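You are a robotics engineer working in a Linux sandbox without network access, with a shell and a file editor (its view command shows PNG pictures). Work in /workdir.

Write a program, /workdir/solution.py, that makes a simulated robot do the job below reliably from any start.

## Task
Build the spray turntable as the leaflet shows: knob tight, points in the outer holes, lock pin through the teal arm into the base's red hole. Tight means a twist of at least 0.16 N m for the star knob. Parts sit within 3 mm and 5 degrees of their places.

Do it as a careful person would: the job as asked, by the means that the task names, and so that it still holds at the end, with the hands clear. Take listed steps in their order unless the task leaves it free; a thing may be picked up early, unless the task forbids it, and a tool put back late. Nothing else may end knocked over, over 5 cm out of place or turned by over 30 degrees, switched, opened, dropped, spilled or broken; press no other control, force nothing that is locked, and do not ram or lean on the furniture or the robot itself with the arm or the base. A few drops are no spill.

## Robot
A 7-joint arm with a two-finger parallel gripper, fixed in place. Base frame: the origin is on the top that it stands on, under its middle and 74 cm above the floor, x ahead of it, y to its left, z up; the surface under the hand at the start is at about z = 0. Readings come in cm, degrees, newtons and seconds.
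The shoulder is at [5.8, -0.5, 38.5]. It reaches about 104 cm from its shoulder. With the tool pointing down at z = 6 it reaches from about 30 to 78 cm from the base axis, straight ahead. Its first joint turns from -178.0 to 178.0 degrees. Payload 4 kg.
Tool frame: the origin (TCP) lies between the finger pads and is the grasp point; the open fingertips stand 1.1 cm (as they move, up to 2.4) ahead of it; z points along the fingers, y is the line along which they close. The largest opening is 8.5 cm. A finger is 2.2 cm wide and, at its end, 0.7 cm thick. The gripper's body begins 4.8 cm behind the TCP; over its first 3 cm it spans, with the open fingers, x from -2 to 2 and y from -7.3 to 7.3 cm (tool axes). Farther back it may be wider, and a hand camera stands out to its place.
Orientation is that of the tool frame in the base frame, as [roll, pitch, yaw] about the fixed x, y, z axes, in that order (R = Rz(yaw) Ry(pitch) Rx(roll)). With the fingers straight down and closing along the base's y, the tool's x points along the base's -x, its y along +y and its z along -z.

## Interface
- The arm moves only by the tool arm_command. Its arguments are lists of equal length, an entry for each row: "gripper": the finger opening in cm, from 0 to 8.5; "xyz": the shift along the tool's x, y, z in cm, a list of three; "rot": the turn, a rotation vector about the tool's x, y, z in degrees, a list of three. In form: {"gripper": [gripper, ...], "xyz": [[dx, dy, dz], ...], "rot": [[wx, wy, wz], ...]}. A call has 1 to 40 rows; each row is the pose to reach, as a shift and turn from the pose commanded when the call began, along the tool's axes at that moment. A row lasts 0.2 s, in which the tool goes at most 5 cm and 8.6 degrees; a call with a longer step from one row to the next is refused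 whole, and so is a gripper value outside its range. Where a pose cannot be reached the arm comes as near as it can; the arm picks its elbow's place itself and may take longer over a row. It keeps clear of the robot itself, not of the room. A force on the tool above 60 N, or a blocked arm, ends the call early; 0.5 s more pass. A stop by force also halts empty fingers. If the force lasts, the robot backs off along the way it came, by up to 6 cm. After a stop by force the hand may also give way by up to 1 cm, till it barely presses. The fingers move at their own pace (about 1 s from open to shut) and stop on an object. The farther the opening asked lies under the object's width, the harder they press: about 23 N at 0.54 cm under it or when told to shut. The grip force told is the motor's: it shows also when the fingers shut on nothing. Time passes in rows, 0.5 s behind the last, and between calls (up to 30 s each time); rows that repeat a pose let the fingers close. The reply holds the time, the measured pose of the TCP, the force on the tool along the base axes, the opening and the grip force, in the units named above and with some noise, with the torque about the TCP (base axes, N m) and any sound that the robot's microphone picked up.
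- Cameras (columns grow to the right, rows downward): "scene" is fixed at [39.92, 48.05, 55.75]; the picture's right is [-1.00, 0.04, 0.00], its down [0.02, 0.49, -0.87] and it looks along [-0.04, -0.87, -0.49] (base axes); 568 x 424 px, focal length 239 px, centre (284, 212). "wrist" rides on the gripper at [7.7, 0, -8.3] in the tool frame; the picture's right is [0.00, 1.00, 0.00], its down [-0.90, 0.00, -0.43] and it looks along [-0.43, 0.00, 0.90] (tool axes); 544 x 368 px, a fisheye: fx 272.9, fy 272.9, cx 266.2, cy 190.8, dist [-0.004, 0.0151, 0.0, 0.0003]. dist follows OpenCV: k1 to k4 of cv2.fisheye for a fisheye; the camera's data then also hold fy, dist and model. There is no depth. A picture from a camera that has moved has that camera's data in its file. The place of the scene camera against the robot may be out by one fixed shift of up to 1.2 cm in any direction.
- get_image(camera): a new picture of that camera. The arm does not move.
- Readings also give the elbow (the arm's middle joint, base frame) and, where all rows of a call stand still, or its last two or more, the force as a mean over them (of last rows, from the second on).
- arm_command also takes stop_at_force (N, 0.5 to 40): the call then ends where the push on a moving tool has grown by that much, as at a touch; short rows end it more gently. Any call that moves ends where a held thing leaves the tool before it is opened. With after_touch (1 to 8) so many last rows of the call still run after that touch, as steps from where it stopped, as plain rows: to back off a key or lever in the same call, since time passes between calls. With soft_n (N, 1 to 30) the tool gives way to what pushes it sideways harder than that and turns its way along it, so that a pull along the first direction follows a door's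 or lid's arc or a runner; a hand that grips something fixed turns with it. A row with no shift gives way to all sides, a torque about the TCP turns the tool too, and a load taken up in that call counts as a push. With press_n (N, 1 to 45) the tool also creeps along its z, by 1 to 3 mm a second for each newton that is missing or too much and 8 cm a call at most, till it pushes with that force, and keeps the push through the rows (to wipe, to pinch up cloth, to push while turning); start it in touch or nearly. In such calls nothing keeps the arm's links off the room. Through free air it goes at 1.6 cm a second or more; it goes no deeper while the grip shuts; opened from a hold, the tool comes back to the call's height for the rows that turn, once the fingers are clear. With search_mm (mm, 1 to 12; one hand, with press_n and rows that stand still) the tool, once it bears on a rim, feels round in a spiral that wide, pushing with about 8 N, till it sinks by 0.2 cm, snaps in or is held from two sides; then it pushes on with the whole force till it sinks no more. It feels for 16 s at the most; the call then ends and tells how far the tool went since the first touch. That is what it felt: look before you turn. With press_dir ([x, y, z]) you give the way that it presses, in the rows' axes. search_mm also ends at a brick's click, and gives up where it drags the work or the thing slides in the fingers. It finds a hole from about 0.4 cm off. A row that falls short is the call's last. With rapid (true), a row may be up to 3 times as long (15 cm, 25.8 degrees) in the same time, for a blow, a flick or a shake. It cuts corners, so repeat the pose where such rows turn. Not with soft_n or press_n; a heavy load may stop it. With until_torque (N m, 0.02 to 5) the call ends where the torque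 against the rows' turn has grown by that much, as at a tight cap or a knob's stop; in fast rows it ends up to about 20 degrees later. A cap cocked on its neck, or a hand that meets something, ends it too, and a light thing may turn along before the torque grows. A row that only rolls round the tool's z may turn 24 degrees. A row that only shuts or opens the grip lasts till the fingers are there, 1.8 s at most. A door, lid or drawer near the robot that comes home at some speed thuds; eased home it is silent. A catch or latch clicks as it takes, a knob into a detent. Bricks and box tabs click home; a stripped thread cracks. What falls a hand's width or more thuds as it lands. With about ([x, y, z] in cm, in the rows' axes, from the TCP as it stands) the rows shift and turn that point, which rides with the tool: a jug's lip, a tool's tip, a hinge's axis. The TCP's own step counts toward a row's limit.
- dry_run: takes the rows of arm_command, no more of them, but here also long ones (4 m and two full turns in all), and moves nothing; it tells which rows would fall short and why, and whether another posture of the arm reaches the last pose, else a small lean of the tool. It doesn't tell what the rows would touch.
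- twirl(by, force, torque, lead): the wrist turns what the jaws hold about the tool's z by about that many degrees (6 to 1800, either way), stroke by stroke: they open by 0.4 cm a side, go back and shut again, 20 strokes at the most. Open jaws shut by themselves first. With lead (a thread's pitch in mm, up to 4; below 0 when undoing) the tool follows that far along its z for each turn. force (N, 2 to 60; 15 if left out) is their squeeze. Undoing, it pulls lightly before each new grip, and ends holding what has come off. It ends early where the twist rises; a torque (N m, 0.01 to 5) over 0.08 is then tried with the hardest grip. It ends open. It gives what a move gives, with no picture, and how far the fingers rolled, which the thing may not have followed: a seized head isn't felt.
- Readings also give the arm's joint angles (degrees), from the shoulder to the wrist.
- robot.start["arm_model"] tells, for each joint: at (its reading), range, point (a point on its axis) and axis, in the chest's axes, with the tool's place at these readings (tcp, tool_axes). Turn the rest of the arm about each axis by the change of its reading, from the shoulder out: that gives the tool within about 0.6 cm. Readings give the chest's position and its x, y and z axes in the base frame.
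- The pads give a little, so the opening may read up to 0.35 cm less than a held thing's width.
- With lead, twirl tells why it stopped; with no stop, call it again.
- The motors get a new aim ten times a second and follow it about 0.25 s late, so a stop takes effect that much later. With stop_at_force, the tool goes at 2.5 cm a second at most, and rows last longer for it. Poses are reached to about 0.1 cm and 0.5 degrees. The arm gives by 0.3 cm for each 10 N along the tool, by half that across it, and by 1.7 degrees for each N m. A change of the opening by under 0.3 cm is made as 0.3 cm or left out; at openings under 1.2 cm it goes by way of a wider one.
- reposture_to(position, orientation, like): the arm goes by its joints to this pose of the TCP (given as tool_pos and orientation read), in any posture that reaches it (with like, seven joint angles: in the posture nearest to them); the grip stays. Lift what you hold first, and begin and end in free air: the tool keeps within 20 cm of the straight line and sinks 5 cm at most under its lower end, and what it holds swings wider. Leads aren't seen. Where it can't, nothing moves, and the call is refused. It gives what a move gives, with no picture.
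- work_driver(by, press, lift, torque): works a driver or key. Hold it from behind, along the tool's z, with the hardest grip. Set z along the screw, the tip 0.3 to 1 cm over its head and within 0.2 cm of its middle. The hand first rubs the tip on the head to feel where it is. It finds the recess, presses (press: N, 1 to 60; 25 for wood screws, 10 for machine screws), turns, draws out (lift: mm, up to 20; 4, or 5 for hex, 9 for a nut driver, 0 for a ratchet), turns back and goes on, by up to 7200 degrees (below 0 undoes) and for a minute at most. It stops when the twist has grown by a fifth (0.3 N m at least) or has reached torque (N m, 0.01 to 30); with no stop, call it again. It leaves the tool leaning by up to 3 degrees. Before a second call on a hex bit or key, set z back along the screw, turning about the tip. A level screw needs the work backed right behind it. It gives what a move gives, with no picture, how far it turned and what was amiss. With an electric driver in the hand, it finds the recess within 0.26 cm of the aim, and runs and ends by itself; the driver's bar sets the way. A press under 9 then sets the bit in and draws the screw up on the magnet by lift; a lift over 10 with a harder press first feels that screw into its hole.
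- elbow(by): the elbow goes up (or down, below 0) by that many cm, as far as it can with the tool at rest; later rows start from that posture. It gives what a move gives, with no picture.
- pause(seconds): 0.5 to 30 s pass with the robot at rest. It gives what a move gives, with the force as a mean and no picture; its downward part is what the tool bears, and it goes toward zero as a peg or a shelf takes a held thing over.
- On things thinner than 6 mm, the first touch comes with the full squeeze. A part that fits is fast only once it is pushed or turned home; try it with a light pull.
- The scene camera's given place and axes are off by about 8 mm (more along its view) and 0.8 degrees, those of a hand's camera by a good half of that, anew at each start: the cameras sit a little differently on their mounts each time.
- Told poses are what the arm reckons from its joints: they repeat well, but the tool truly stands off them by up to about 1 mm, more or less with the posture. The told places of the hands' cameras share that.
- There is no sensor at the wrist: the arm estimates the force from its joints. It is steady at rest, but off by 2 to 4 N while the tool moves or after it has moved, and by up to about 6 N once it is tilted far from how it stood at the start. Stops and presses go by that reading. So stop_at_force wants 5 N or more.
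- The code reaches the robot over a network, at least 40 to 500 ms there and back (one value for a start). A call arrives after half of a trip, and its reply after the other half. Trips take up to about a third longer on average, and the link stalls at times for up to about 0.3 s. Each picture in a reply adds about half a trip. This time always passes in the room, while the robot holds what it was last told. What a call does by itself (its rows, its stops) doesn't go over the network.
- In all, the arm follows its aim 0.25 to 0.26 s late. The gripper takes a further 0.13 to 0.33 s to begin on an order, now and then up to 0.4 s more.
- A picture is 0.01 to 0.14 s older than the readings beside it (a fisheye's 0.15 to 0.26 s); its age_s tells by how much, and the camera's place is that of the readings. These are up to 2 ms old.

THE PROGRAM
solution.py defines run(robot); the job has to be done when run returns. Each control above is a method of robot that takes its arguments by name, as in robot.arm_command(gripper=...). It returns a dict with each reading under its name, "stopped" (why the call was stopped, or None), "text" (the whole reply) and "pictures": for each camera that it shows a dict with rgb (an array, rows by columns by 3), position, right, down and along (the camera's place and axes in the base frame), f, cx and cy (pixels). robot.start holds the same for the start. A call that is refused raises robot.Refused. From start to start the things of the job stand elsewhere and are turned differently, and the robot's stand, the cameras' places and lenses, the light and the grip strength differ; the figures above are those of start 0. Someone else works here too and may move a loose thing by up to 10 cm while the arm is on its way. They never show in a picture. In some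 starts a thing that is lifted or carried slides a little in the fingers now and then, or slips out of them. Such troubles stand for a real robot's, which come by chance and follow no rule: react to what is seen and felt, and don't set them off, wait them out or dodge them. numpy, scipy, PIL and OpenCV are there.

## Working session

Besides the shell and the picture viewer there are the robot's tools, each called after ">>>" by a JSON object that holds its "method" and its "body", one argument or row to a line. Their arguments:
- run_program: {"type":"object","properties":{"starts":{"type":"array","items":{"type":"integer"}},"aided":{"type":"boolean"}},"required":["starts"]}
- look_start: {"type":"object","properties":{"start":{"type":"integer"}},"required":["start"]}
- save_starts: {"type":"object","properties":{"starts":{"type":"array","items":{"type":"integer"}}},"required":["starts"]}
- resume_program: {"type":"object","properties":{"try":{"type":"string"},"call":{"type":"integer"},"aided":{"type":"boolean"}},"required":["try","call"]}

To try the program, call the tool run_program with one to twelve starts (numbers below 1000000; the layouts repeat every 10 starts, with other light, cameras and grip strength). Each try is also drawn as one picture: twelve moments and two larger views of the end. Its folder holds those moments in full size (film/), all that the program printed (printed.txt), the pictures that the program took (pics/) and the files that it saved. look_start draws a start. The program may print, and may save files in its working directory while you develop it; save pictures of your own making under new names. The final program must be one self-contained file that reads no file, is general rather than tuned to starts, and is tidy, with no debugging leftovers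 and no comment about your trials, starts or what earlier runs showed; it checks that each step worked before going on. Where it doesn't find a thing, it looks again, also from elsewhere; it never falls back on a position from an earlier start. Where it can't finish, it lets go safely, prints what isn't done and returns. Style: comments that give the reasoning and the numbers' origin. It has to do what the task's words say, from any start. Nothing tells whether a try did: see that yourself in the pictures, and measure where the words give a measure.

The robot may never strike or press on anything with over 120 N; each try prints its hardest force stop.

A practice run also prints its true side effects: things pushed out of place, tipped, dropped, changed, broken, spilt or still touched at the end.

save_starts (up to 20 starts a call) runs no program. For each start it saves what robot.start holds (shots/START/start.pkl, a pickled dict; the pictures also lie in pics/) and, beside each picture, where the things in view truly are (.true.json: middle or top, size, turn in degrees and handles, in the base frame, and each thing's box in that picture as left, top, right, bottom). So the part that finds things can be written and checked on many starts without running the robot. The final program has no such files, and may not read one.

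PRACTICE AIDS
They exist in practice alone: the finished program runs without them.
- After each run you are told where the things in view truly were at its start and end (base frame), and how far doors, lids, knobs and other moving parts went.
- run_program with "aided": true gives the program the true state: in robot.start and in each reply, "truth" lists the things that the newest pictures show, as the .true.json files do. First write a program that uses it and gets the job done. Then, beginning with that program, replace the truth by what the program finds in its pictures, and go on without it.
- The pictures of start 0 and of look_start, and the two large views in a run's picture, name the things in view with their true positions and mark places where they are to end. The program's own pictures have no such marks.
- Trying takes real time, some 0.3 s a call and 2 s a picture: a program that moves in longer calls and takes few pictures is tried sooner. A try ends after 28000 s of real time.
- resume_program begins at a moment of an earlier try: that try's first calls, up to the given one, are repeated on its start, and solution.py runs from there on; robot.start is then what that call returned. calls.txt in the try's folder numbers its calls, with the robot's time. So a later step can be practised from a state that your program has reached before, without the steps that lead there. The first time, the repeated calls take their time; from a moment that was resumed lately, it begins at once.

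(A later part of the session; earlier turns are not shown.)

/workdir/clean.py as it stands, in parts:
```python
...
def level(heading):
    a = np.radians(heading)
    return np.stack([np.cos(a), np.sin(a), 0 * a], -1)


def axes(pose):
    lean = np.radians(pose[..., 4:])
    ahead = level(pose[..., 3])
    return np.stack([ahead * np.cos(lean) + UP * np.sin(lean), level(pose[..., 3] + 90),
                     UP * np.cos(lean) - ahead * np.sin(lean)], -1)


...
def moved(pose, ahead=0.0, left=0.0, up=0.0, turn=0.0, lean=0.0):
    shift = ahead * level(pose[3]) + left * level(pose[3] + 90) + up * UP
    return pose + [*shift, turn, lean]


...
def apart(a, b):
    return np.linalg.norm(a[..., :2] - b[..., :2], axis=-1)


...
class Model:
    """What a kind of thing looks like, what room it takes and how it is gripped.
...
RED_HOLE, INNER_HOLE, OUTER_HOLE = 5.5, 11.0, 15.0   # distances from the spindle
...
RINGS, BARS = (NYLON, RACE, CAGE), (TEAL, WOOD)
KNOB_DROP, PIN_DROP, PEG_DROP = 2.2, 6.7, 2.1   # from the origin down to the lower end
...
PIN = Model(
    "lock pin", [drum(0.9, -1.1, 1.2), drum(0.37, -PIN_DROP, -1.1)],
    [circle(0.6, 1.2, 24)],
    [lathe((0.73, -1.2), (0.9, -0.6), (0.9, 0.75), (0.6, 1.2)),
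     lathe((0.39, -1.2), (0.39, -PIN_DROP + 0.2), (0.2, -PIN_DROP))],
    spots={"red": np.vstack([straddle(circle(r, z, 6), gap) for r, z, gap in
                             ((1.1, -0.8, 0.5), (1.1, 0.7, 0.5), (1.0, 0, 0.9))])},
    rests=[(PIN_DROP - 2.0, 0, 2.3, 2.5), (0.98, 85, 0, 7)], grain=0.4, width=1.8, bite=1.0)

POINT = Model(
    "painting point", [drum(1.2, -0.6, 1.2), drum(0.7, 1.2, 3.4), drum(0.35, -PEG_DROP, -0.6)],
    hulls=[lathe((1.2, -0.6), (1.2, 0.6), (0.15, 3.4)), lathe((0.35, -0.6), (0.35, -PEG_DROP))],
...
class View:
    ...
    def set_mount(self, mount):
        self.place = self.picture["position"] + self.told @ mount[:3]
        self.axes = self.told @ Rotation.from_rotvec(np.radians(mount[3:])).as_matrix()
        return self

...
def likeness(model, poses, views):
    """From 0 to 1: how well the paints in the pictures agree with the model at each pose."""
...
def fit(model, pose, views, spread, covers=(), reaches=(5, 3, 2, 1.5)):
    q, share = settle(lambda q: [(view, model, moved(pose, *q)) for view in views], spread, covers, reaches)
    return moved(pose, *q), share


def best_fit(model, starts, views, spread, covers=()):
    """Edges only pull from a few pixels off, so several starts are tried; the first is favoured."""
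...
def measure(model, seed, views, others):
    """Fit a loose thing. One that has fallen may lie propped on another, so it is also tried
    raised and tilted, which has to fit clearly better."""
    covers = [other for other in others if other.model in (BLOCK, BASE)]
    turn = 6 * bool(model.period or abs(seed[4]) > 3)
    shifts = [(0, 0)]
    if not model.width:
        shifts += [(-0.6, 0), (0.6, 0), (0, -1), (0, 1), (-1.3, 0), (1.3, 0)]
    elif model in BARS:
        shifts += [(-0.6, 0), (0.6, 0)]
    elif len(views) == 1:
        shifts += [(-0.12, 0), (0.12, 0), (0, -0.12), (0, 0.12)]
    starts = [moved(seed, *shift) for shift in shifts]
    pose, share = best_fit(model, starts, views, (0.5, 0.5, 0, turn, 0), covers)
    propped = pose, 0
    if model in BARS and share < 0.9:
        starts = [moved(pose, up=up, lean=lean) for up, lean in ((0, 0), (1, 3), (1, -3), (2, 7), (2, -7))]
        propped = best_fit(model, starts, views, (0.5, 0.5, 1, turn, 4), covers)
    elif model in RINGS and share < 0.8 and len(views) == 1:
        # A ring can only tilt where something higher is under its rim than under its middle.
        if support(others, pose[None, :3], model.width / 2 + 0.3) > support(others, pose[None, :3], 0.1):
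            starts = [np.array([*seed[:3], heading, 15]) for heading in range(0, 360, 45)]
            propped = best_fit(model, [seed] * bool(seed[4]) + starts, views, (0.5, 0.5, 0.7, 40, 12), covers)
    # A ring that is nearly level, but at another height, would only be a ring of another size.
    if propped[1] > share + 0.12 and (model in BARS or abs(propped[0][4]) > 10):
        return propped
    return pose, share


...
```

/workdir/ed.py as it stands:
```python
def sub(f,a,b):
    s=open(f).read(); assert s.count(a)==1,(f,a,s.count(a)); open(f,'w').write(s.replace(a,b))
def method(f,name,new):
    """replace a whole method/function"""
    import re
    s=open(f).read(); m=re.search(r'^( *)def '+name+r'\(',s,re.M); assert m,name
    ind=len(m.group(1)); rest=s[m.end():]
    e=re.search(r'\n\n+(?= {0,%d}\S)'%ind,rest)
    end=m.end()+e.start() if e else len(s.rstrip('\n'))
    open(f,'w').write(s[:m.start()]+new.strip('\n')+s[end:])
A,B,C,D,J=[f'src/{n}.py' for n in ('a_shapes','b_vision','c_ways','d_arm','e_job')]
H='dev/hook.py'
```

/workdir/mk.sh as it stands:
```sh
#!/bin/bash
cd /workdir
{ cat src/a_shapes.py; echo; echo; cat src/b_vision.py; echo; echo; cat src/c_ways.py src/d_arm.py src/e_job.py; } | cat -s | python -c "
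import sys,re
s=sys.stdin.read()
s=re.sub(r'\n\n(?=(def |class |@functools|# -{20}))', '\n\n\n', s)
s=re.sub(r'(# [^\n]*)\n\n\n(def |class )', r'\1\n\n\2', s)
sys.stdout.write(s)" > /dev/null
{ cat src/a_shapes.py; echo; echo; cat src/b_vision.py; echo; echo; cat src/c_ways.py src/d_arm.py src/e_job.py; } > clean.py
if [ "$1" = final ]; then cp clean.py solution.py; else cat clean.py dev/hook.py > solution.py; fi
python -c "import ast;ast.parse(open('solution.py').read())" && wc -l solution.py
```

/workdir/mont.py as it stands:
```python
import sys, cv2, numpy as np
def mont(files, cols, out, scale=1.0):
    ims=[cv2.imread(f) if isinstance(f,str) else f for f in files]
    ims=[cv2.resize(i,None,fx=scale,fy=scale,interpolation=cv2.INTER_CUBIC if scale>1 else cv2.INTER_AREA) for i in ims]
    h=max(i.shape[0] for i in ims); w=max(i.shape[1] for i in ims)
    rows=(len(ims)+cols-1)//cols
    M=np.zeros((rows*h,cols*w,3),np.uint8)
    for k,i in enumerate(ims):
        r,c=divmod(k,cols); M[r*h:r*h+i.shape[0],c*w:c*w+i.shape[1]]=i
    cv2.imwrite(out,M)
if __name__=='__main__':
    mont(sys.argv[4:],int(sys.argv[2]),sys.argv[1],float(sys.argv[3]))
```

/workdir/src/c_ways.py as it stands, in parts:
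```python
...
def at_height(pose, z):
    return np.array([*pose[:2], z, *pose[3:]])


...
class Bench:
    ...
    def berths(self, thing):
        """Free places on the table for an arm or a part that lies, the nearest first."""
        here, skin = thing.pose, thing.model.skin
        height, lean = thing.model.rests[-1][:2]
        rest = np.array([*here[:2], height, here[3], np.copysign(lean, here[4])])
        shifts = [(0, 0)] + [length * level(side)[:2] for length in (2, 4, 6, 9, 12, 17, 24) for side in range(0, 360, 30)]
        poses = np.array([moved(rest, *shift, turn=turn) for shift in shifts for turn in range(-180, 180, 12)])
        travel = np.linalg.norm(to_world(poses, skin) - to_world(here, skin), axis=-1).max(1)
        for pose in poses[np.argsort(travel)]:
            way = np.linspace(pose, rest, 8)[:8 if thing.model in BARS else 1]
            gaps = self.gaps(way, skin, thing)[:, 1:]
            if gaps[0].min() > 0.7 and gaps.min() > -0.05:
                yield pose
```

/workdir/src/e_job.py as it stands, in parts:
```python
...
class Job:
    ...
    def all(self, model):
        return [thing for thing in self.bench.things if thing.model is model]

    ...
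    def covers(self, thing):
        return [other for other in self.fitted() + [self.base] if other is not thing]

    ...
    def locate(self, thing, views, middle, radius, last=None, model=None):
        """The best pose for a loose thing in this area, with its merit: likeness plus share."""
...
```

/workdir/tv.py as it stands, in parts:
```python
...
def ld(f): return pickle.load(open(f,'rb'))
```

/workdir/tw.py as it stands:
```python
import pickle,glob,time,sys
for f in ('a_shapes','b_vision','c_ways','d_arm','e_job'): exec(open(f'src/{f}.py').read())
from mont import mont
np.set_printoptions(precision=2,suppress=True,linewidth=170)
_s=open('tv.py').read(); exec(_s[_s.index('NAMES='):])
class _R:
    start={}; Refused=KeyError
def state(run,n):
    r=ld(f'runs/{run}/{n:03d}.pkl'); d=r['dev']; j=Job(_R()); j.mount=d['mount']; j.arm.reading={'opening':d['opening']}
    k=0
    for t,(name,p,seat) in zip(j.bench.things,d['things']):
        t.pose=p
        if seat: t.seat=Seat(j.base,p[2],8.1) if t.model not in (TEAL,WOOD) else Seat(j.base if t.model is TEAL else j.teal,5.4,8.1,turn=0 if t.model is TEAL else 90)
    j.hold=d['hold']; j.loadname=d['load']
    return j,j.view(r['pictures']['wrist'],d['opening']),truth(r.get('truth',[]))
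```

```bash
cd /workdir; cat tv.py | head -40; cat > t75.py <<'E'
exec(open('tw.py').read())
base=dict(PIN.spots)
new=dict(base,grey=np.array([[0,0,-z,*(0.75*level(a))[:2],-z] for z in (2,3.2,4.4) for a in (90,270)]))
def test(run,ns,mid,rad):
    js=[state(run,n) for n in ns]; j=js[-1][0]; views=[v.set_mount(j.mount) for _,v,_ in js]
    t=j.all(PIN)[0]; t.pose=None
    T=[x for n in ns for x in ld(f'runs/{run}/{n:03d}.pkl').get('truth',[]) if x['name']=='lock pin']
    if not T: return
    o=[]
    for sp in (base,new):
        PIN.spots=sp
        m,p=j.locate(t,views,T[0]['centre'],rad)
        o.append('none' if p is None else '%.2f %s lean %.0f'%(m,(p[:3]-2.7*axes(p)[:,2]-T[0]['centre']).round(1),p[4]))
    print(run,ns,T[0].get('tilt'),*o,sep=' | ',flush=True)
for run,ns in (('029_start115',(61,62,63)),('029_start115',(64,)),('029_start115',(73,)),('029_start115',(84,)),('029_start115',(85,)),('029_start115',(86,87,88)),('029_start115',(96,)),('029_start132',(77,78,79)),('029_start132',(80,81,82)),('029_start132',(84,)),('029_start132',(85,)),('029_start113',(62,63,64)),('029_start113',(65,)),('029_start113',(66,))): test(run,ns,0,6)
for run in ('029_start106','029_start110','029_start113','029_start115','029_start132','029_start134','022_start61','022_start67','022_start69','022_start71'):
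    import re
    L=open(f'runs/{run}/log.txt').read().split('\n')
    ns=[int(L[i-1].split()[-1]) for i,l in enumerate(L) if 'spot lock pin' in l and 'tilt0' in l][:2]
    k=[int(L[i-1].split()[-1]) for i,l in enumerate(L) if 'take_stock' in l][1:2]
    for n in ns: test(run,(n,),0,3)
    for n in k: test(run,(n-2,n-1,n),0,6)
E
timeout 550 python t75.py
```

```text
import pickle,glob,time,sys
for f in ('a_shapes','b_vision'): exec(open(f'src/{f}.py').read())
from mont import mont
np.set_printoptions(precision=2,suppress=True,linewidth=170)
NAMES={'turntable base':(BASE,-4.1),'lower cross arm':(TEAL,0),'upper cross arm':(WOOD,0),'bearing race':(RACE,0),'roller cage':(CAGE,0),'nylon washer':(NYLON,0),'star knob':(KNOB,.8),'lock pin':(PIN,2.7),'painting point':(POINT,-.7),'point block':(BLOCK,-1.2),'bearing board':(BOARD,-.8)}
def truth(L):
    T=[]
    for t in L:
        if t['name'] in NAMES:
            m,dz=NAMES[t['name']]; p=np.array([*t['centre'],t['yaw'],0.]); p[2]+=dz
            if abs(t.get('tilt',0))>40: p[4]=t['tilt']; p[2]-=dz
            if not any(x.model is m and apart(x.pose,p)<.5 for x in T): T.append(Thing(m,p))
    return T
def draw(v,things,covers=(),S=1):
    im=v.picture['rgb'][...,::-1].copy(); im[v.hidden>0]=im[v.hidden>0]*.6+[80,0,0]
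    im=cv2.resize(im,None,fx=S,fy=S,interpolation=cv2.INTER_CUBIC)
    for m,p in things:
        P,n=v.outline(m,p,covers)
        for q in (v.project(to_world(p,P))+.5)*S-.5: cv2.circle(im,(int(round(q[0])),int(round(q[1]))),int(S>2),(0,255,0),-1)
    return im
def ld(f): return pickle.load(open(f,'rb'))
029_start115 | (61, 62, 63) | 85 | 1.48 [0.1 0.1 0. ] lean 85 | 1.48 [-0.2 -0.   0. ] lean 85
029_start115 | (64,) | 85 | 1.05 [ 0.1 -5.3  0. ] lean 85 | 1.19 [0.3 0.1 0. ] lean 85
029_start115 | (73,) | 85 | 1.29 [0.7 0.  0. ] lean 85 | 1.43 [-0.2 -0.   0. ] lean 85
029_start115 | (84,) | 85 | 1.46 [ 1.1 -5.3  0. ] lean 85 | 1.30 [-0.2 -0.9  0. ] lean 85
029_start115 | (85,) | 85 | 1.21 [-0.7 -5.4  0. ] lean 85 | 1.12 [-1.9 -3.5  0. ] lean 85
029_start115 | (86, 87, 88) | 85 | 1.34 [-0.2 -0.1  0. ] lean 85 | 1.40 [-0.2 -0.1  0. ] lean 85
029_start115 | (96,) | 85 | 1.50 [ 2.4 -4.9  0. ] lean 85 | 1.42 [-0.2 -0.2  0. ] lean 85
029_start132 | (77, 78, 79) | 69 | 1.28 [0.3 0.2 0.4] lean 85 | 1.24 [0.3 0.3 0.4] lean 85
029_start132 | (80, 81, 82) | 69 | 1.37 [0.3 0.1 0.4] lean 85 | 1.30 [0.3 0.1 0.4] lean 85
029_start132 | (84,) | 69 | none | none
029_start132 | (85,) | 69 | 0.56 [ 0.8 -4.2  0.4] lean 85 | 1.20 [0.1 0.4 0.4] lean 85
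029_start113 | (62, 63, 64) | 0 | 0.94 [ 0.  -3.1 -0. ] lean 0 | 0.77 [-0.1 -3.  -0. ] lean 0
029_start113 | (65,) | 85 | none | none
029_start113 | (66,) | 85 | 1.41 [-0.9  2.7  1.3] lean 0 | 1.21 [-0.9  2.6  1.3] lean -0
029_start106 | (6, 7, 8) | 0 | 1.78 [-0.1 -0.1  0. ] lean 0 | 1.64 [-0.1 -0.1  0. ] lean 0
029_start110 | (58,) | 0 | 1.88 [ 0.1 -0.  -0. ] lean 0 | 1.68 [ 0.1 -0.  -0. ] lean 0
029_start110 | (59,) | 0 | 1.86 [ 0.1 -0.  -0. ] lean 0 | 1.67 [ 0.1 -0.  -0. ] lean 0
029_start110 | (6, 7, 8) | 0 | 1.87 [ 0.2 -0.  -0. ] lean 0 | 1.72 [ 0.2 -0.  -0. ] lean 0
029_start113 | (61,) | 0 | 1.82 [ 0.  -0.1 -0. ] lean -0 | 1.60 [ 0.  -0.1 -0. ] lean -0
029_start113 | (62,) | 0 | 1.79 [ 0. -0. -0.] lean -0 | 1.58 [ 0. -0. -0.] lean -0
029_start113 | (6, 7, 8) | 0 | 1.68 [ 0.1 -0.2 -0. ] lean 0 | 1.53 [ 0.1 -0.2 -0. ] lean 0
029_start115 | (59,) | 0 | 1.81 [0.  0.1 0. ] lean 0 | 1.62 [0.  0.1 0. ] lean 0
029_start115 | (60,) | 0 | 1.85 [0.  0.1 0. ] lean 0 | 1.65 [0.  0.1 0. ] lean 0
029_start115 | (6, 7, 8) | 0 | 1.79 [0. 0. 0.] lean -0 | 1.63 [0. 0. 0.] lean -0
029_start132 | (75,) | 0 | 1.84 [ 0.1  0.  -0. ] lean -0 | 1.65 [ 0.  0. -0.] lean -0
029_start132 | (76,) | 0 | 1.82 [ 0.1  0.  -0. ] lean -0 | 1.64 [ 0.1  0.  -0. ] lean -0
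029_start132 | (4, 5, 6) | 0 | 1.86 [-0. -0. -0.] lean 0 | 1.70 [-0. -0. -0.] lean 0
029_start134 | (76,) | 0 | 1.89 [ 0.   0.1 -0. ] lean 0 | 1.71 [ 0.   0.1 -0. ] lean 0
029_start134 | (77,) | 0 | 1.82 [ 0.   0.1 -0. ] lean 0 | 1.62 [ 0.   0.1 -0. ] lean 0
029_start134 | (6, 7, 8) | 0 | 1.81 [-0.1  0.  -0. ] lean -0 | 1.63 [-0.1  0.  -0. ] lean -0
022_start61 | (54,) | 0 | 1.74 [ 0.   0.1 -0. ] lean -0 | 1.57 [ 0.   0.1 -0. ] lean -0
022_start61 | (55,) | 0 | 1.77 [ 0.   0.1 -0. ] lean -0 | 1.56 [ 0.   0.1 -0. ] lean -0
022_start61 | (79, 80, 81) | 0 | 0.76 [-3.1  0.5  2.5] lean 85 | 0.66 [-2.4 -1.9  2.5] lean 85
022_start67 | (43,) | 0 | 1.80 [-0. -0. -0.] lean 0 | 1.63 [-0. -0. -0.] lean 0
022_start67 | (44,) | 0 | 1.83 [-0. -0. -0.] lean 0 | 1.61 [-0. -0. -0.] lean 0
022_start67 | (69, 70, 71) | 0 | 0.78 [ 0.7 -3.   2.5] lean 85 | 0.64 [-2.9  1.2  2.5] lean 85Traceback (most recent call last):
  File "/workdir/t75.py", line 20, in <module>
    k=[int(L[i-1].split()[-1]) for i,l in enumerate(L) if 'take_stock' in l][1:2]
       ~~~^^^^^^^^^^^^^^^^^^^^
ValueError: invalid literal for int() with base 10: 'tilt17'
```

```bash
cd /workdir; cat > e12.py <<'E'
from ed import *
sub(A,'''grain=0.4, width=1.8, bite=1.0)
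''','''grain=0.4, width=1.8, bite=1.0)
SHAFT = Model("lock pin's shaft", [], spots={"grey": np.array(
    [[0, 0, -z, 0, y, -z] for z in np.arange(2, PIN_DROP, 0.8) for y in (-0.8, 0.8)])})
''')
sub(B,'''    shifts = [(0, 0)]
    if not model.width:
''','''    shifts = [(0, 0)]
    fallen_pin = model is PIN and abs(seed[4]) > 45
    if fallen_pin:
        # Its head looks alike from both ends: only the shaft shows which way it lies.
        poses = np.array([moved(seed, turn=angle) for angle in range(0, 360, 4)])
        seed = poses[likeness(SHAFT, poses, views).argmax()]
    if not model.width:
''')
sub(B,'''    elif model in RINGS and share < 0.8 and len(views) == 1:
''','''    elif fallen_pin and share < 0.8:
        starts = [moved(pose, lean=lean) for lean in (-15, 15, 30)]
        propped = best_fit(model, starts, views, (0.5, 0.5, 0.3, turn, 8), covers)
    elif model in RINGS and share < 0.8 and len(views) == 1:
''')
sub(B,"(model in BARS or abs(propped[0][4]) > 10)","(model not in RINGS or abs(propped[0][4]) > 10)")
E
python e12.py; sed -i 's/for sp in (base,new)/for sp in (base,)/; /^for run in (.029_start106/,$d' t75.py; timeout 550 python t75.py
```

```text
029_start115 | (61, 62, 63) | 85 | 1.44 [-0.2 -0.   0. ] lean 85
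029_start115 | (64,) | 85 | 1.19 [0.2 0.1 0. ] lean 85
029_start115 | (73,) | 85 | 1.59 [0. 0. 0.] lean 85
029_start115 | (84,) | 85 | 1.32 [-0.2 -0.   0. ] lean 85
029_start115 | (85,) | 85 | 0.88 [ 2.3 -5.   0. ] lean 85
029_start115 | (86, 87, 88) | 85 | 1.51 [-0.1 -0.1  0.5] lean 99
029_start115 | (96,) | 85 | 1.34 [ 3.1 -4.5  0. ] lean 85
029_start132 | (77, 78, 79) | 69 | 0.67 [ 1.7 -2.8  0.4] lean 85
029_start132 | (80, 81, 82) | 69 | 1.29 [-0.1  0.4  0.4] lean 85
029_start132 | (84,) | 69 | none
029_start132 | (85,) | 69 | 1.17 [-0.1  0.1  0.4] lean 85
029_start113 | (62, 63, 64) | 0 | 0.94 [ 0.  -3.1 -0. ] lean 0
029_start113 | (65,) | 85 | none
029_start113 | (66,) | 85 | 1.41 [-0.9  2.7  1.3] lean 0
```

```bash
cd /workdir; cat > e12.py <<'E'
from ed import *
sub(A,'''SHAFT = Model("lock pin's shaft", [], spots={"grey": np.array(
    [[0, 0, -z, 0, y, -z] for z in np.arange(2, PIN_DROP, 0.8) for y in (-0.8, 0.8)])})
''','')
sub(B,'''    fallen_pin = model is PIN and abs(seed[4]) > 45
    if fallen_pin:
        # Its head looks alike from both ends: only the shaft shows which way it lies.
        poses = np.array([moved(seed, turn=angle) for angle in range(0, 360, 4)])
        seed = poses[likeness(SHAFT, poses, views).argmax()]
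    if not model.width:
''','''    if model is PIN and abs(seed[4]) > 45:
        # The red head doesn't show which way a pin lies; only the outline of its shaft does.
        shifts += [(0, 0, 0, angle) for angle in range(12, 360, 12)]
    elif not model.width:
''')
sub(B,'''    elif fallen_pin and share < 0.8:
        starts = [moved(pose, lean=lean) for lean in (-15, 15, 30)]
        propped = best_fit(model, starts, views, (0.5, 0.5, 0.3, turn, 8), covers)
''','')
sub(B,"(model not in RINGS or abs(propped[0][4]) > 10)","(model in BARS or abs(propped[0][4]) > 10)")
E
python e12.py; time timeout 550 python t75.py
```

```text
029_start115 | (61, 62, 63) | 85 | 1.48 [0.1 0.1 0. ] lean 85
029_start115 | (64,) | 85 | 1.29 [ 1.  -5.2  0. ] lean 85
029_start115 | (73,) | 85 | 1.49 [0.1 0.  0. ] lean 85
029_start115 | (84,) | 85 | 1.29 [ 2.7 -5.   0. ] lean 85
029_start115 | (85,) | 85 | 1.33 [ 0.3 -5.4  0. ] lean 85
029_start115 | (86, 87, 88) | 85 | 1.18 [-1.6 -3.7  0. ] lean 85
029_start115 | (96,) | 85 | 1.45 [ 2.4 -4.8  0. ] lean 85
029_start132 | (77, 78, 79) | 69 | 1.28 [0.3 0.2 0.4] lean 85
029_start132 | (80, 81, 82) | 69 | 1.37 [0.3 0.1 0.4] lean 85
029_start132 | (84,) | 69 | none
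029_start132 | (85,) | 69 | 1.16 [0.1 0.4 0.4] lean 85
029_start113 | (62, 63, 64) | 0 | 0.94 [ 0.  -3.1 -0. ] lean 0
029_start113 | (65,) | 85 | none
029_start113 | (66,) | 85 | 1.41 [-0.9  2.7  1.3] lean 0
real	0m12.092s
user	0m11.977s
sys	0m0.161s
```

```bash
cd /workdir; cat > e12.py <<'E'
from ed import *
sub(B,'''    if model is PIN and abs(seed[4]) > 45:
        # The red head doesn't show which way a pin lies; only the outline of its shaft does.
        shifts += [(0, 0, 0, angle) for angle in range(12, 360, 12)]
    elif not model.width:
''','''    if not model.width:
''')
sub(A,'''((1.1, -0.8, 0.5), (1.1, 0.7, 0.5), (1.0, 0, 0.9))])},
''','''((1.1, -0.8, 0.5), (1.1, 0.7, 0.5), (1.0, 0, 0.9))]),
           "grey": np.array([[0, 0, z, 0, y, z] for z in (-2, -3.2, -4.4) for y in (-0.75, 0.75)])},
''')
E
python e12.py; cat > t76.py <<'E'
exec(open('tw.py').read())
for run in sorted(glob.glob('runs/021_*')+glob.glob('runs/022_*')):
    L=open(f'{run}/log.txt').read().split('\n'); o=[]; pic=0
    for l in L:
        if '  pic ' in l: pic=int(l.split()[-1])
        if 'sits lock pin' in l:
            j,v,tr=state(run[5:],pic); t=j.all(PIN)[0]
            place=at_height(moved(j.teal.pose,RED_HOLE),7.3); 
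            if apart(t.pose,place)>2: place=at_height(moved(j.teal.pose,-RED_HOLE),7.3)
            p,s=fit(PIN,place,[v],(.1,.1,.3,0,0),j.covers(t)); o.append('%s %.2f+%.2f'%('True' in l,s,likeness(PIN,p[None],[v])[0]))
    print(run,o)
E
timeout 500 python t76.py
```

```text
runs/021_start60 ['True 0.85+0.79', 'True 0.84+0.88']
runs/021_start61 []
runs/021_start62 ['True 0.84+0.82', 'True 0.80+0.92']
runs/021_start63 ['True 0.86+0.74', 'True 0.66+0.87']
runs/021_start64 ['True 0.86+0.85', 'True 0.60+0.83']
runs/021_start65 ['True 0.82+0.88', 'True 0.63+0.89']
runs/021_start66 ['True 0.78+0.83', 'True 0.76+0.91']
runs/021_start67 ['True 0.95+0.79', 'True 0.88+0.84']
runs/021_start68 ['True 0.92+0.77', 'True 0.96+0.88']
runs/021_start69 ['True 0.83+0.81', 'True 0.80+0.86']
runs/022_start61 ['True 0.85+0.82', 'True 0.74+0.84']
runs/022_start67 ['True 0.95+0.80', 'True 0.93+0.84']
runs/022_start69 ['True 0.88+0.79', 'True 0.86+0.89']
runs/022_start71 ['True 0.88+0.81', 'True 0.86+0.87']
```

```bash
cd /workdir; ./mk.sh
```

```text
1832 solution.py
```

>>> {"method": "run_program", "body": {
  "starts": [200,201,202,203,204,205,206,207,208,209,211,217],
  "aided": true
}}

```text
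start 200: the program ran to its end; ended at 752 s after 390 calls; force stops 0; side effects: none; picture: runs/031_start200/film.png
truly, at the start (base frame, cm): turntable base middle [51.9, -11.7, 4.1], turned -46.0 degrees; bearing race middle [80.2, -18.6, 1.8], turned 170.0 degrees; roller cage middle [78.9, -25.7, 1.9], turned 170.0 degrees; bearing race middle [72.3, -17.1, 1.8], turned 170.0 degrees; lower cross arm middle [63.8, -45.0, 0.9], turned 131.0 degrees; upper cross arm middle [22.6, 0.9, 0.9], turned 132.0 degrees; nylon washer middle [71.0, -24.2, 1.8], turned 170.0 degrees; lock pin middle [35.2, 8.0, 4.4], turned 150.0 degrees; painting point middle [47.8, 7.6, 3.7], turned 150.0 degrees; painting point middle [44.8, 2.4, 3.7], turned 150.0 degrees; painting point middle [43.0, 10.4, 3.7], turned 150.0 degrees; painting point middle [40.0, 5.2, 3.7], turned 150.0 degrees; star knob middle [38.2, 13.1, 3.8], turned 150.0 degrees; point block middle [41.5, 7.8, 1.2], turned 150.0 degrees
truly, at the end (base frame, cm): turntable base middle [51.9, -11.7, 4.1], turned -46.0 degrees; lower cross arm middle [51.9, -11.7, 5.4], turned 133.0 degrees; upper cross arm middle [51.9, -11.7, 5.4], turned -137.0 degrees; nylon washer middle [51.9, -11.7, 6.5], turned -154.0 degrees; lock pin middle [55.7, -15.7, 4.5], turned 120.0 degrees; painting point middle [41.6, -0.9, 7.5], turned 136.0 degrees; painting point middle [62.8, -1.4, 7.5], turned 120.0 degrees; painting point middle [62.3, -22.7, 7.5], turned 120.0 degrees; painting point middle [41.0, -22.0, 7.5], turned 60.0 degrees; star knob middle [51.9, -11.7, 8.2], turned 137.0 degrees; point block middle [41.5, 7.7, 1.2], turned 150.0 degrees; bearing board middle [75.4, -20.9, 0.8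], turned 172.0 degrees; leaflet middle [26.7, -35.9, 13.3], turned 123.0 degrees
The turntable is built.
real 1347

start 201: the program ran to its end; ended at 745 s after 537 calls; force stops 0; side effects: none; picture: runs/031_start201/film.png
truly, at the start (base frame, cm): turntable base middle [35.0, 30.0, 4.1], turned 147.0 degrees; bearing race middle [66.2, 47.7, 1.8], turned -169.0 degrees; roller cage middle [67.6, 40.6, 1.9], turned -169.0 degrees; bearing race middle [58.4, 46.2, 1.8], turned -169.0 degrees; lower cross arm middle [67.6, 27.1, 0.9], turned 171.0 degrees; upper cross arm middle [5.0, 26.5, 0.9], turned -180.0 degrees; nylon washer middle [59.7, 39.1, 1.8], turned -169.0 degrees; lock pin middle [-1.8, 34.8, 4.4], turned 173.0 degrees; painting point middle [17.6, 42.9, 2.8], turned 73.0 degrees; painting point middle [9.2, 33.6, 3.7], turned 173.0 degrees; painting point middle [4.4, 40.1, 3.7], turned 173.0 degrees; painting point middle [3.7, 34.2, 3.7], turned 173.0 degrees; star knob middle [-1.1, 40.8, 3.8], turned 173.0 degrees; leaflet middle [41.4, 2.3, 13.3], turned 172.0 degrees; bearing board middle [63.0, 43.4, 0.8], turned -169.0 degrees
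truly, at the end (base frame, cm): turntable base middle [35.0, 30.0, 4.1], turned 147.0 degrees; lower cross arm middle [35.1, 30.0, 5.4], turned 148.0 degrees; upper cross arm middle [35.1, 30.0, 5.4], turned -122.0 degrees; nylon washer middle [35.0, 30.0, 6.5], turned 131.0 degrees; lock pin middle [30.4, 33.0, 4.5], turned 173.0 degrees; painting point middle [47.7, 21.9, 7.5], turned -2.0 degrees; painting point middle [43.1, 42.7, 7.5], turned 100.0 degrees; painting point middle [27.0, 17.3, 7.5], turned 128.0 degrees; painting point middle [22.4, 38.0, 7.5], turned 144.0 degrees; star knob middle [35.0, 30.0, 8.2], turned 77.0 degrees; leaflet middle [41.4, 2.3, 13.3], turned 172.0 degrees
The turntable is built.
real 1549

start 202: the program ran to its end; ended at 1523 s after 771 calls; force stops 0; side effects: none; picture: runs/031_start202/film.png
truly, at the start (base frame, cm): turntable base middle [28.6, 41.0, 4.1], turned 13.0 degrees; bearing race middle [47.7, 6.6, 1.8], turned 56.0 degrees; roller cage middle [41.7, 10.6, 1.9], turned 56.0 degrees; bearing race middle [52.2, 13.3, 1.8], turned 56.0 degrees; lower cross arm middle [29.7, 9.6, 0.9], turned 88.0 degrees; upper cross arm middle [24.4, 75.2, 0.9], turned 92.0 degrees; nylon washer middle [46.2, 17.3, 1.8], turned 56.0 degrees; lock pin middle [34.5, 67.4, 4.4], turned 105.0 degrees; painting point middle [43.2, 58.4, 3.7], turned 105.0 degrees; painting point middle [37.4, 56.8, 3.7], turned 105.0 degrees; painting point middle [41.7, 63.7, 3.7], turned 105.0 degrees; painting point middle [35.9, 62.1, 3.7], turned 105.0 degrees; star knob middle [40.3, 69.0, 3.8], turned 105.0 degrees; leaflet middle [5.0, 44.3, 13.3], turned 94.0 degrees
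truly, at the end (base frame, cm): turntable base middle [28.6, 41.0, 4.1], turned 13.0 degrees; lower cross arm middle [28.5, 41.0, 5.4], turned -152.0 degrees; upper cross arm middle [28.5, 41.0, 5.4], turned 117.0 degrees; lock pin middle [33.7, 40.6, 5.2], turned 110.0 degrees; painting point middle [43.2, 58.4, 3.7], turned 105.0 degrees; painting point middle [37.4, 56.8, 3.7], turned 105.0 degrees; painting point middle [41.7, 63.7, 3.7], turned 105.0 degrees; painting point middle [35.9, 62.1, 3.7], turned 105.0 degrees; star knob middle [28.6, 41.0, 8.2], turned 91.0 degrees; leaflet middle [1.9, 44.0, 13.3], turned 94.0 degrees; point block middle [38.8, 62.9, 1.2], turned 105.0 degrees
lock pin: the cross is not where it was
lock pin: the lock pin is not seen in its place
lock pin: no loose lock pin is to be seen
lock pin: no loose lock pin is to be seen
lock pin: no loose lock pin is to be seen
lock pin: no loose lock pin is to be seen
lock pin: no loose lock pin is to be seen
lock pin: no loose lock pin is to be seen
lock pin: no loose lock pin is to be seen
Stopped: lock pin failed 9 times.
Not done: lock pin, painting point 1, painting point 2, painting point 3, painting point 4.
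real 2063

start 203: the program ran to its end; ended at 816 s after 366 calls; force stops 0; side effects: none; picture: runs/031_start203/film.png
truly, at the start (base frame, cm): turntable base middle [45.5, -12.0, 4.1], turned -147.0 degrees; bearing race middle [80.0, -33.8, 1.8], turned 142.0 degrees; roller cage middle [75.5, -39.4, 1.9], turned 142.0 degrees; bearing race middle [73.7, -28.8, 1.8], turned 142.0 degrees; lower cross arm middle [59.6, -39.7, 0.9], turned 139.0 degrees; upper cross arm middle [22.0, 5.1, 0.9], turned 117.0 degrees; nylon washer middle [69.2, -34.5, 1.8], turned 142.0 degrees; lock pin middle [34.1, 26.2, 4.4], turned 112.0 degrees; painting point middle [43.8, 18.2, 3.7], turned 112.0 degrees; painting point middle [38.2, 16.0, 3.7], turned 112.0 degrees; painting point middle [41.7, 23.3, 3.7], turned 112.0 degrees; painting point middle [36.2, 21.1, 3.7], turned 112.0 degrees; star knob middle [39.7, 28.4, 3.8], turned 112.0 degrees; leaflet middle [28.2, -32.3, 13.3], turned 140.0 degrees; bearing board middle [74.6, -34.1, 0.8], turned 142.0 degrees
truly, at the end (base frame, cm): turntable base middle [45.5, -12.0, 4.1], turned -147.0 degrees; lower cross arm middle [45.6, -12.0, 5.4], turned -147.0 degrees; upper cross arm middle [45.6, -12.0, 5.4], turned 123.0 degrees; nylon washer middle [45.6, -12.0, 6.5], turned 83.0 degrees; lock pin middle [41.0, -15.0, 4.5], turned 66.0 degrees; painting point middle [53.7, -24.6, 7.5], turned 22.0 degrees; painting point middle [37.4, 0.6, 7.5], turned 55.0 degrees; painting point middle [32.9, -20.1, 7.5], turned 51.0 degrees; painting point middle [58.2, -3.9, 7.5], turned 82.0 degrees; star knob middle [45.5, -12.0, 8.2], turned 17.0 degrees; leaflet middle [28.2, -32.3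, 13.3], turned 140.0 degrees
The turntable is built.
real 1330

start 204: the program ran to its end; ended at 711 s after 356 calls; force stops 0; side effects: none; picture: runs/031_start204/film.png
truly, at the start (base frame, cm): turntable base middle [44.2, 15.0, 4.1], turned -131.0 degrees; bearing race middle [40.2, -14.0, 1.8], turned 48.0 degrees; roller cage middle [34.8, -9.2, 1.9], turned 48.0 degrees; bearing race middle [45.5, -8.0, 1.8], turned 48.0 degrees; lower cross arm middle [15.6, -7.5, 0.9], turned -127.0 degrees; upper cross arm middle [58.2, 44.9, 0.9], turned 33.0 degrees; nylon washer middle [40.1, -3.2, 1.8], turned 48.0 degrees; lock pin middle [66.2, 37.5, 4.4], turned 66.0 degrees; painting point middle [67.3, 25.0, 3.7], turned 66.0 degrees; painting point middle [61.8, 27.4, 3.7], turned 66.0 degrees; painting point middle [69.5, 30.0, 3.7], turned 66.0 degrees; painting point middle [64.0, 32.4, 3.7], turned 66.0 degrees; star knob middle [71.7, 35.1, 3.8], turned 66.0 degrees; leaflet middle [30.9, 51.4, 13.3], turned 66.0 degrees; point block middle [66.7, 31.2, 1.2], turned 66.0 degrees
truly, at the end (base frame, cm): turntable base middle [44.2, 15.0, 4.1], turned -131.0 degrees; lower cross arm middle [44.1, 14.9, 5.4], turned -130.0 degrees; upper cross arm middle [44.1, 15.0, 5.4], turned -40.0 degrees; nylon washer middle [44.2, 15.0, 6.5], turned 109.0 degrees; lock pin middle [40.5, 10.8, 4.5], turned 49.0 degrees; painting point middle [32.7, 24.7, 7.5], turned 97.0 degrees; painting point middle [53.8, 26.3, 7.5], turned 66.0 degrees; painting point middle [34.4, 3.5, 7.5], turned 37.0 degrees; painting point middle [55.6, 5.2, 7.5], turned 36.0 degrees; star knob middle [44.2, 15.0, 8.2], turned 46.0 degrees;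 bearing board middle [40.2, -8.6, 0.8], turned 48.0 degrees; point block middle [66.6, 31.1, 1.2], turned 66.0 degrees
The turntable is built.
real 1092

start 205: the program ran to its end; ended at 804 s after 392 calls; force stops 0; side effects: none; picture: runs/031_start205/film.png
truly, at the start (base frame, cm): turntable base middle [45.0, -4.8, 4.1], turned -75.0 degrees; bearing race middle [84.2, -14.8, 1.8], turned 138.0 degrees; roller cage middle [79.4, -20.1, 1.9], turned 138.0 degrees; bearing race middle [78.3, -9.4, 1.8], turned 138.0 degrees; lower cross arm middle [71.1, -28.0, 0.9], turned -47.0 degrees; upper cross arm middle [23.3, 17.5, 0.9], turned 122.0 degrees; nylon washer middle [73.5, -14.8, 1.8], turned 138.0 degrees; lock pin middle [36.8, 26.9, 4.4], turned 170.0 degrees; painting point middle [48.7, 31.0, 3.7], turned 170.0 degrees; painting point middle [47.7, 25.1, 3.7], turned 170.0 degrees; painting point middle [24.6, 38.9, 2.8], turned 155.0 degrees; painting point middle [42.3, 26.0, 3.7], turned 170.0 degrees; star knob middle [37.9, 32.8, 3.8], turned 170.0 degrees; leaflet middle [28.4, -24.1, 13.3], turned 137.0 degrees
truly, at the end (base frame, cm): turntable base middle [45.0, -4.8, 4.1], turned -75.0 degrees; lower cross arm middle [45.1, -4.8, 5.4], turned -73.0 degrees; upper cross arm middle [45.1, -4.8, 5.4], turned -163.0 degrees; nylon washer middle [45.1, -4.8, 6.5], turned 93.0 degrees; lock pin middle [46.6, -10.1, 4.6], turned 74.0 degrees; painting point middle [30.7, -9.1, 7.5], turned 128.0 degrees; painting point middle [59.4, -0.4, 7.5], turned 142.0 degrees; painting point middle [40.7, 9.6, 7.5], turned 111.0 degrees; painting point middle [49.4, -19.1, 7.5], turned 112.0 degrees; star knob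 middle [45.0, -4.8, 8.2], turned 91.0 degrees; leaflet middle [28.4, -24.1, 13.3], turned 137.0 degrees
The turntable is built.
real 1253

start 206: the program ran to its end; ended at 743 s after 380 calls; force stops 0; side effects: none; picture: runs/031_start206/film.png
truly, at the start (base frame, cm): turntable base middle [50.8, -7.0, 4.1], turned 28.0 degrees; bearing race middle [81.5, -14.2, 1.8], turned 131.0 degrees; roller cage middle [76.0, -18.9, 1.9], turned 131.0 degrees; bearing race middle [76.3, -8.1, 1.8], turned 131.0 degrees; lower cross arm middle [67.2, -34.3, 0.9], turned 145.0 degrees; upper cross arm middle [27.6, 15.2, 0.9], turned 136.0 degrees; nylon washer middle [70.8, -12.8, 1.8], turned 131.0 degrees; lock pin middle [39.2, 23.2, 4.4], turned 110.0 degrees; painting point middle [48.6, 14.9, 3.7], turned 110.0 degrees; painting point middle [42.9, 12.9, 3.7], turned 110.0 degrees; painting point middle [46.7, 20.1, 3.7], turned 110.0 degrees; painting point middle [41.0, 18.1, 3.7], turned 110.0 degrees; star knob middle [44.8, 25.3, 3.8], turned 110.0 degrees; leaflet middle [30.3, -32.0, 13.3], turned 130.0 degrees
truly, at the end (base frame, cm): turntable base middle [50.8, -7.0, 4.1], turned 28.0 degrees; lower cross arm middle [50.9, -7.0, 5.4], turned -152.0 degrees; upper cross arm middle [50.9, -7.0, 5.4], turned 118.0 degrees; nylon washer middle [50.9, -6.9, 6.5], turned 71.0 degrees; lock pin middle [55.7, -4.4, 4.5], turned 84.0 degrees; painting point middle [43.8, 6.2, 7.5], turned 140.0 degrees; painting point middle [64.1, 0.1, 7.5], turned 51.0 degrees; painting point middle [58.0, -20.2, 7.5], turned 65.0 degrees; painting point middle [37.6, -14.0, 7.5], turned 50.0 degrees; star knob middle [50.8, -7.0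, 8.2], turned 17.0 degrees; leaflet middle [30.3, -32.0, 13.3], turned 130.0 degrees; point block middle [43.8, 19.0, 1.2], turned 110.0 degrees; bearing board middle [76.4, -13.7, 0.8], turned 131.0 degrees
teal arm: stopped in row 6: the held thing left the tool; the commanded pose is now the measured one
  the teal arm has left the fingers
The turntable is built.
real 1147

start 207: the program ran to its end; ended at 895 s after 406 calls; force stops 0; side effects: none; picture: runs/031_start207/film.png
truly, at the start (base frame, cm): turntable base middle [46.9, -2.6, 4.1], turned 84.0 degrees; bearing race middle [79.7, -9.0, 1.8], turned 172.0 degrees; roller cage middle [78.7, -16.1, 1.9], turned 172.0 degrees; bearing race middle [71.8, -7.9, 1.8], turned 172.0 degrees; lower cross arm middle [64.8, -28.1, 0.9], turned 122.0 degrees; upper cross arm middle [19.1, 18.0, 0.9], turned 132.0 degrees; nylon washer middle [70.8, -15.1, 1.8], turned 172.0 degrees; lock pin middle [30.6, 21.2, 4.4], turned 154.0 degrees; painting point middle [46.8, 31.3, 1.1], turned -86.0 degrees; painting point middle [40.4, 16.4, 3.7], turned 154.0 degrees; painting point middle [38.1, 24.2, 3.7], turned 154.0 degrees; painting point middle [35.5, 18.8, 3.7], turned 154.0 degrees; star knob middle [33.2, 26.6, 3.8], turned 154.0 degrees; leaflet middle [26.6, -22.8, 13.3], turned 121.0 degrees
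truly, at the end (base frame, cm): turntable base middle [46.9, -2.6, 4.1], turned 84.0 degrees; lower cross arm middle [46.9, -2.6, 5.4], turned -96.0 degrees; upper cross arm middle [46.9, -2.6, 5.4], turned 174.0 degrees; nylon washer middle [46.9, -2.6, 6.5], turned -100.0 degrees; lock pin middle [47.5, 2.8, 4.5], turned 152.0 degrees; painting point middle [48.4, 12.3, 7.5], turned -26.0 degrees; painting point middle [61.8, -4.1, 7.5], turned 124.0 degrees; painting point middle [32.0, -1.2, 7.5], turned 124.0 degrees; painting point middle [45.4, -17.6, 7.5], turned 93.0 degrees; star knob middle [46.9, -2.6, 8.2], turned 153.0 degrees; leaflet middle [26.6, -22.8, 13.3], turned 121.0 degrees; point block middle [36.8, 21.5, 1.2], turned 154.0 degrees
roller cage: stopped in row 5: the held thing left the tool; the commanded pose is now the measured one
  the roller cage has left the fingers
The turntable is built.
real 1330

start 208: the program ran to its end; ended at 913 s after 444 calls; force stops 0; side effects: none; picture: runs/031_start208/film.png
truly, at the start (base frame, cm): turntable base middle [44.7, -2.4, 4.1], turned -41.0 degrees; bearing race middle [83.7, -19.6, 1.8], turned 159.0 degrees; roller cage middle [81.1, -26.3, 1.9], turned 159.0 degrees; bearing race middle [76.2, -16.7, 1.8], turned 159.0 degrees; lower cross arm middle [65.7, -31.0, 0.9], turned 139.0 degrees; upper cross arm middle [20.8, 15.2, 0.9], turned 141.0 degrees; nylon washer middle [73.6, -23.4, 1.8], turned 159.0 degrees; lock pin middle [39.0, 28.0, 4.4], turned 126.0 degrees; painting point middle [50.4, 22.6, 3.7], turned 126.0 degrees; painting point middle [45.5, 19.1, 3.7], turned 126.0 degrees; painting point middle [47.1, 27.0, 3.7], turned 126.0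 degrees; painting point middle [42.3, 23.5, 3.7], turned 126.0 degrees; star knob middle [43.9, 31.5, 3.8], turned 126.0 degrees; leaflet middle [36.6, -30.2, 13.3], turned 148.0 degrees
truly, at the end (base frame, cm): turntable base middle [44.6, -2.4, 4.1], turned -41.0 degrees; lower cross arm middle [44.6, -2.4, 5.4], turned 139.0 degrees; upper cross arm middle [44.6, -2.4, 5.4], turned 49.0 degrees; nylon washer middle [44.7, -2.4, 6.5], turned -93.0 degrees; lock pin middle [48.8, -6.0, 4.5], turned 61.0 degrees; painting point middle [54.4, 8.9, 7.5], turned 139.0 degrees; painting point middle [56.0, -12.2, 7.5], turned 111.0 degrees; painting point middle [33.2, 7.3, 7.5], turned 111.0 degrees; painting point middle [34.9, -13.8, 7.5], turned 66.0 degrees; star knob middle [44.6, -2.4, 8.2], turned 32.0 degrees; leaflet middle [36.6, -30.2, 13.3], turned 148.0 degrees; point block middle [44.6, 25.2, 1.2], turned 126.0 degrees
upper bearing race: stopped in row 6: the held thing left the tool; the commanded pose is now the measured one
  the bearing race has left the fingers
teal arm: stopped in row 6: the held thing left the tool; the commanded pose is now the measured one
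  the teal arm has left the fingers
The turntable is built.
real 1548

start 209: the program ran to its end; ended at 653 s after 364 calls; force stops 0; side effects: none; picture: runs/031_start209/film.png
truly, at the start (base frame, cm): turntable base middle [44.3, -18.0, 4.1], turned 53.0 degrees; bearing race middle [74.4, -22.2, 1.8], turned 171.0 degrees; roller cage middle [73.3, -29.3, 1.9], turned 171.0 degrees; bearing race middle [66.5, -21.0, 1.8], turned 171.0 degrees; lower cross arm middle [56.8, -46.5, 0.9], turned 127.0 degrees; upper cross arm middle [23.0, 1.2, 0.9], turned 140.0 degrees; nylon washer middle [65.4, -28.1, 1.8], turned 171.0 degrees; lock pin middle [32.0, 16.6, 4.4], turned 109.0 degrees; painting point middle [41.3, 8.1, 3.7], turned 109.0 degrees; painting point middle [35.6, 6.2, 3.7], turned 109.0 degrees; painting point middle [39.5, 13.3, 3.7], turned 109.0 degrees; painting point middle [33.8, 11.4, 3.7], turned 109.0 degrees; star knob middle [37.7, 18.5, 3.8], turned 109.0 degrees; bearing board middle [69.9, -25.1, 0.8], turned 171.0 degrees; leaflet middle [21.9, -37.6, 13.3], turned 136.0 degrees; point block middle [36.6, 12.3, 1.2], turned 109.0 degrees
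truly, at the end (base frame, cm): turntable base middle [44.3, -18.0, 4.1], turned 53.0 degrees; lower cross arm middle [44.3, -17.9, 5.4], turned -126.0 degrees; upper cross arm middle [44.3, -18.0, 5.4], turned 144.0 degrees; nylon washer middle [44.3, -17.9, 6.5], turned -143.0 degrees; lock pin middle [47.5, -13.5, 4.5], turned 94.0 degrees; painting point middle [56.4, -26.8, 7.5], turned 94.0 degrees; painting point middle [35.5, -30.1, 7.5], turned 79.0 degrees; painting point middle [32.1, -9.1, 7.5], turned 83.0 degrees; painting point middle [53.1, -5.8, 7.5], turned 94.0 degrees; star knob middle [44.3, -18.0, 8.2], turned 2.0 degrees; leaflet middle [21.9, -37.6, 13.3], turned 136.0 degrees; bearing board middle [69.9, -25.1, 0.8], turned 171.0 degrees
The turntable is built.
real 1027

start 211: the program ran to its end; ended at 734 s after 438 calls; force stops 0; side effects: none; picture: runs/031_start211/film.png
truly, at the start (base frame, cm): turntable base middle [35.0, 30.0, 4.1], turned 147.0 degrees; bearing race middle [66.2, 47.7, 1.8], turned -169.0 degrees; roller cage middle [67.6, 40.6, 1.9], turned -169.0 degrees; bearing race middle [58.4, 46.2, 1.8], turned -169.0 degrees; lower cross arm middle [67.6, 27.1, 0.9], turned 171.0 degrees; upper cross arm middle [5.0, 26.5, 0.9], turned -180.0 degrees; nylon washer middle [59.7, 39.1, 1.8], turned -169.0 degrees; lock pin middle [-1.8, 34.8, 4.4], turned 173.0 degrees; painting point middle [17.6, 42.9, 2.8], turned 73.0 degrees; painting point middle [9.2, 33.6, 3.7], turned 173.0 degrees; painting point middle [4.4, 40.1, 3.7], turned 173.0 degrees; painting point middle [3.7, 34.2, 3.7], turned 173.0 degrees; star knob middle [-1.1, 40.8, 3.8], turned 173.0 degrees; leaflet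 middle [41.4, 2.3, 13.3], turned 172.0 degrees
truly, at the end (base frame, cm): turntable base middle [35.0, 30.0, 4.1], turned 147.0 degrees; lower cross arm middle [35.1, 30.0, 5.4], turned 147.0 degrees; upper cross arm middle [35.1, 30.0, 5.4], turned -123.0 degrees; nylon washer middle [35.1, 30.0, 6.5], turned 146.0 degrees; lock pin middle [30.5, 33.0, 4.5], turned -178.0 degrees; painting point middle [47.7, 21.9, 7.5], turned -1.0 degrees; painting point middle [43.2, 42.7, 7.5], turned 99.0 degrees; painting point middle [27.0, 17.4, 7.5], turned 128.0 degrees; painting point middle [22.4, 38.1, 7.5], turned 144.0 degrees; star knob middle [35.0, 30.0, 8.2], turned 76.0 degrees; leaflet middle [41.4, 2.3, 13.3], turned 172.0 degrees
The turntable is built.
real 1233

start 217: the program ran to its end; ended at 813 s after 389 calls; force stops 0; side effects: none; picture: runs/031_start217/film.png
truly, at the start (base frame, cm): turntable base middle [46.9, -2.6, 4.1], turned 84.0 degrees; bearing race middle [79.7, -9.0, 1.8], turned 172.0 degrees; roller cage middle [78.7, -16.1, 1.9], turned 172.0 degrees; bearing race middle [71.8, -7.9, 1.8], turned 172.0 degrees; lower cross arm middle [64.8, -28.1, 0.9], turned 122.0 degrees; upper cross arm middle [19.1, 18.0, 0.9], turned 132.0 degrees; nylon washer middle [70.8, -15.1, 1.8], turned 172.0 degrees; lock pin middle [30.6, 21.2, 4.4], turned 154.0 degrees; painting point middle [46.8, 31.3, 1.1], turned -86.0 degrees; painting point middle [40.4, 16.4, 3.7], turned 154.0 degrees; painting point middle [38.1, 24.2, 3.7], turned 154.0 degrees; painting point middle [35.5, 18.8, 3.7], turned 154.0 degrees; star knob middle [33.2, 26.6, 3.8], turned 154.0 degrees; leaflet middle [26.6, -22.8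, 13.3], turned 121.0 degrees; bearing board middle [75.3, -12.0, 0.8], turned 172.0 degrees
truly, at the end (base frame, cm): turntable base middle [46.9, -2.6, 4.1], turned 84.0 degrees; lower cross arm middle [47.0, -2.6, 5.4], turned -95.0 degrees; upper cross arm middle [47.0, -2.6, 5.4], turned 175.0 degrees; nylon washer middle [47.0, -2.6, 6.5], turned -99.0 degrees; lock pin middle [47.5, 2.9, 4.5], turned 152.0 degrees; painting point middle [48.3, 12.3, 7.5], turned -27.0 degrees; painting point middle [61.9, -4.0, 7.5], turned 124.0 degrees; painting point middle [32.0, -1.3, 7.5], turned 124.0 degrees; painting point middle [45.6, -17.5, 7.5], turned 93.0 degrees; star knob middle [46.9, -2.6, 8.2], turned 136.0 degrees; leaflet middle [26.6, -22.8, 13.3], turned 121.0 degrees; point block middle [36.8, 21.5, 1.2], turned 154.0 degrees
The turntable is built.
real 1237
```

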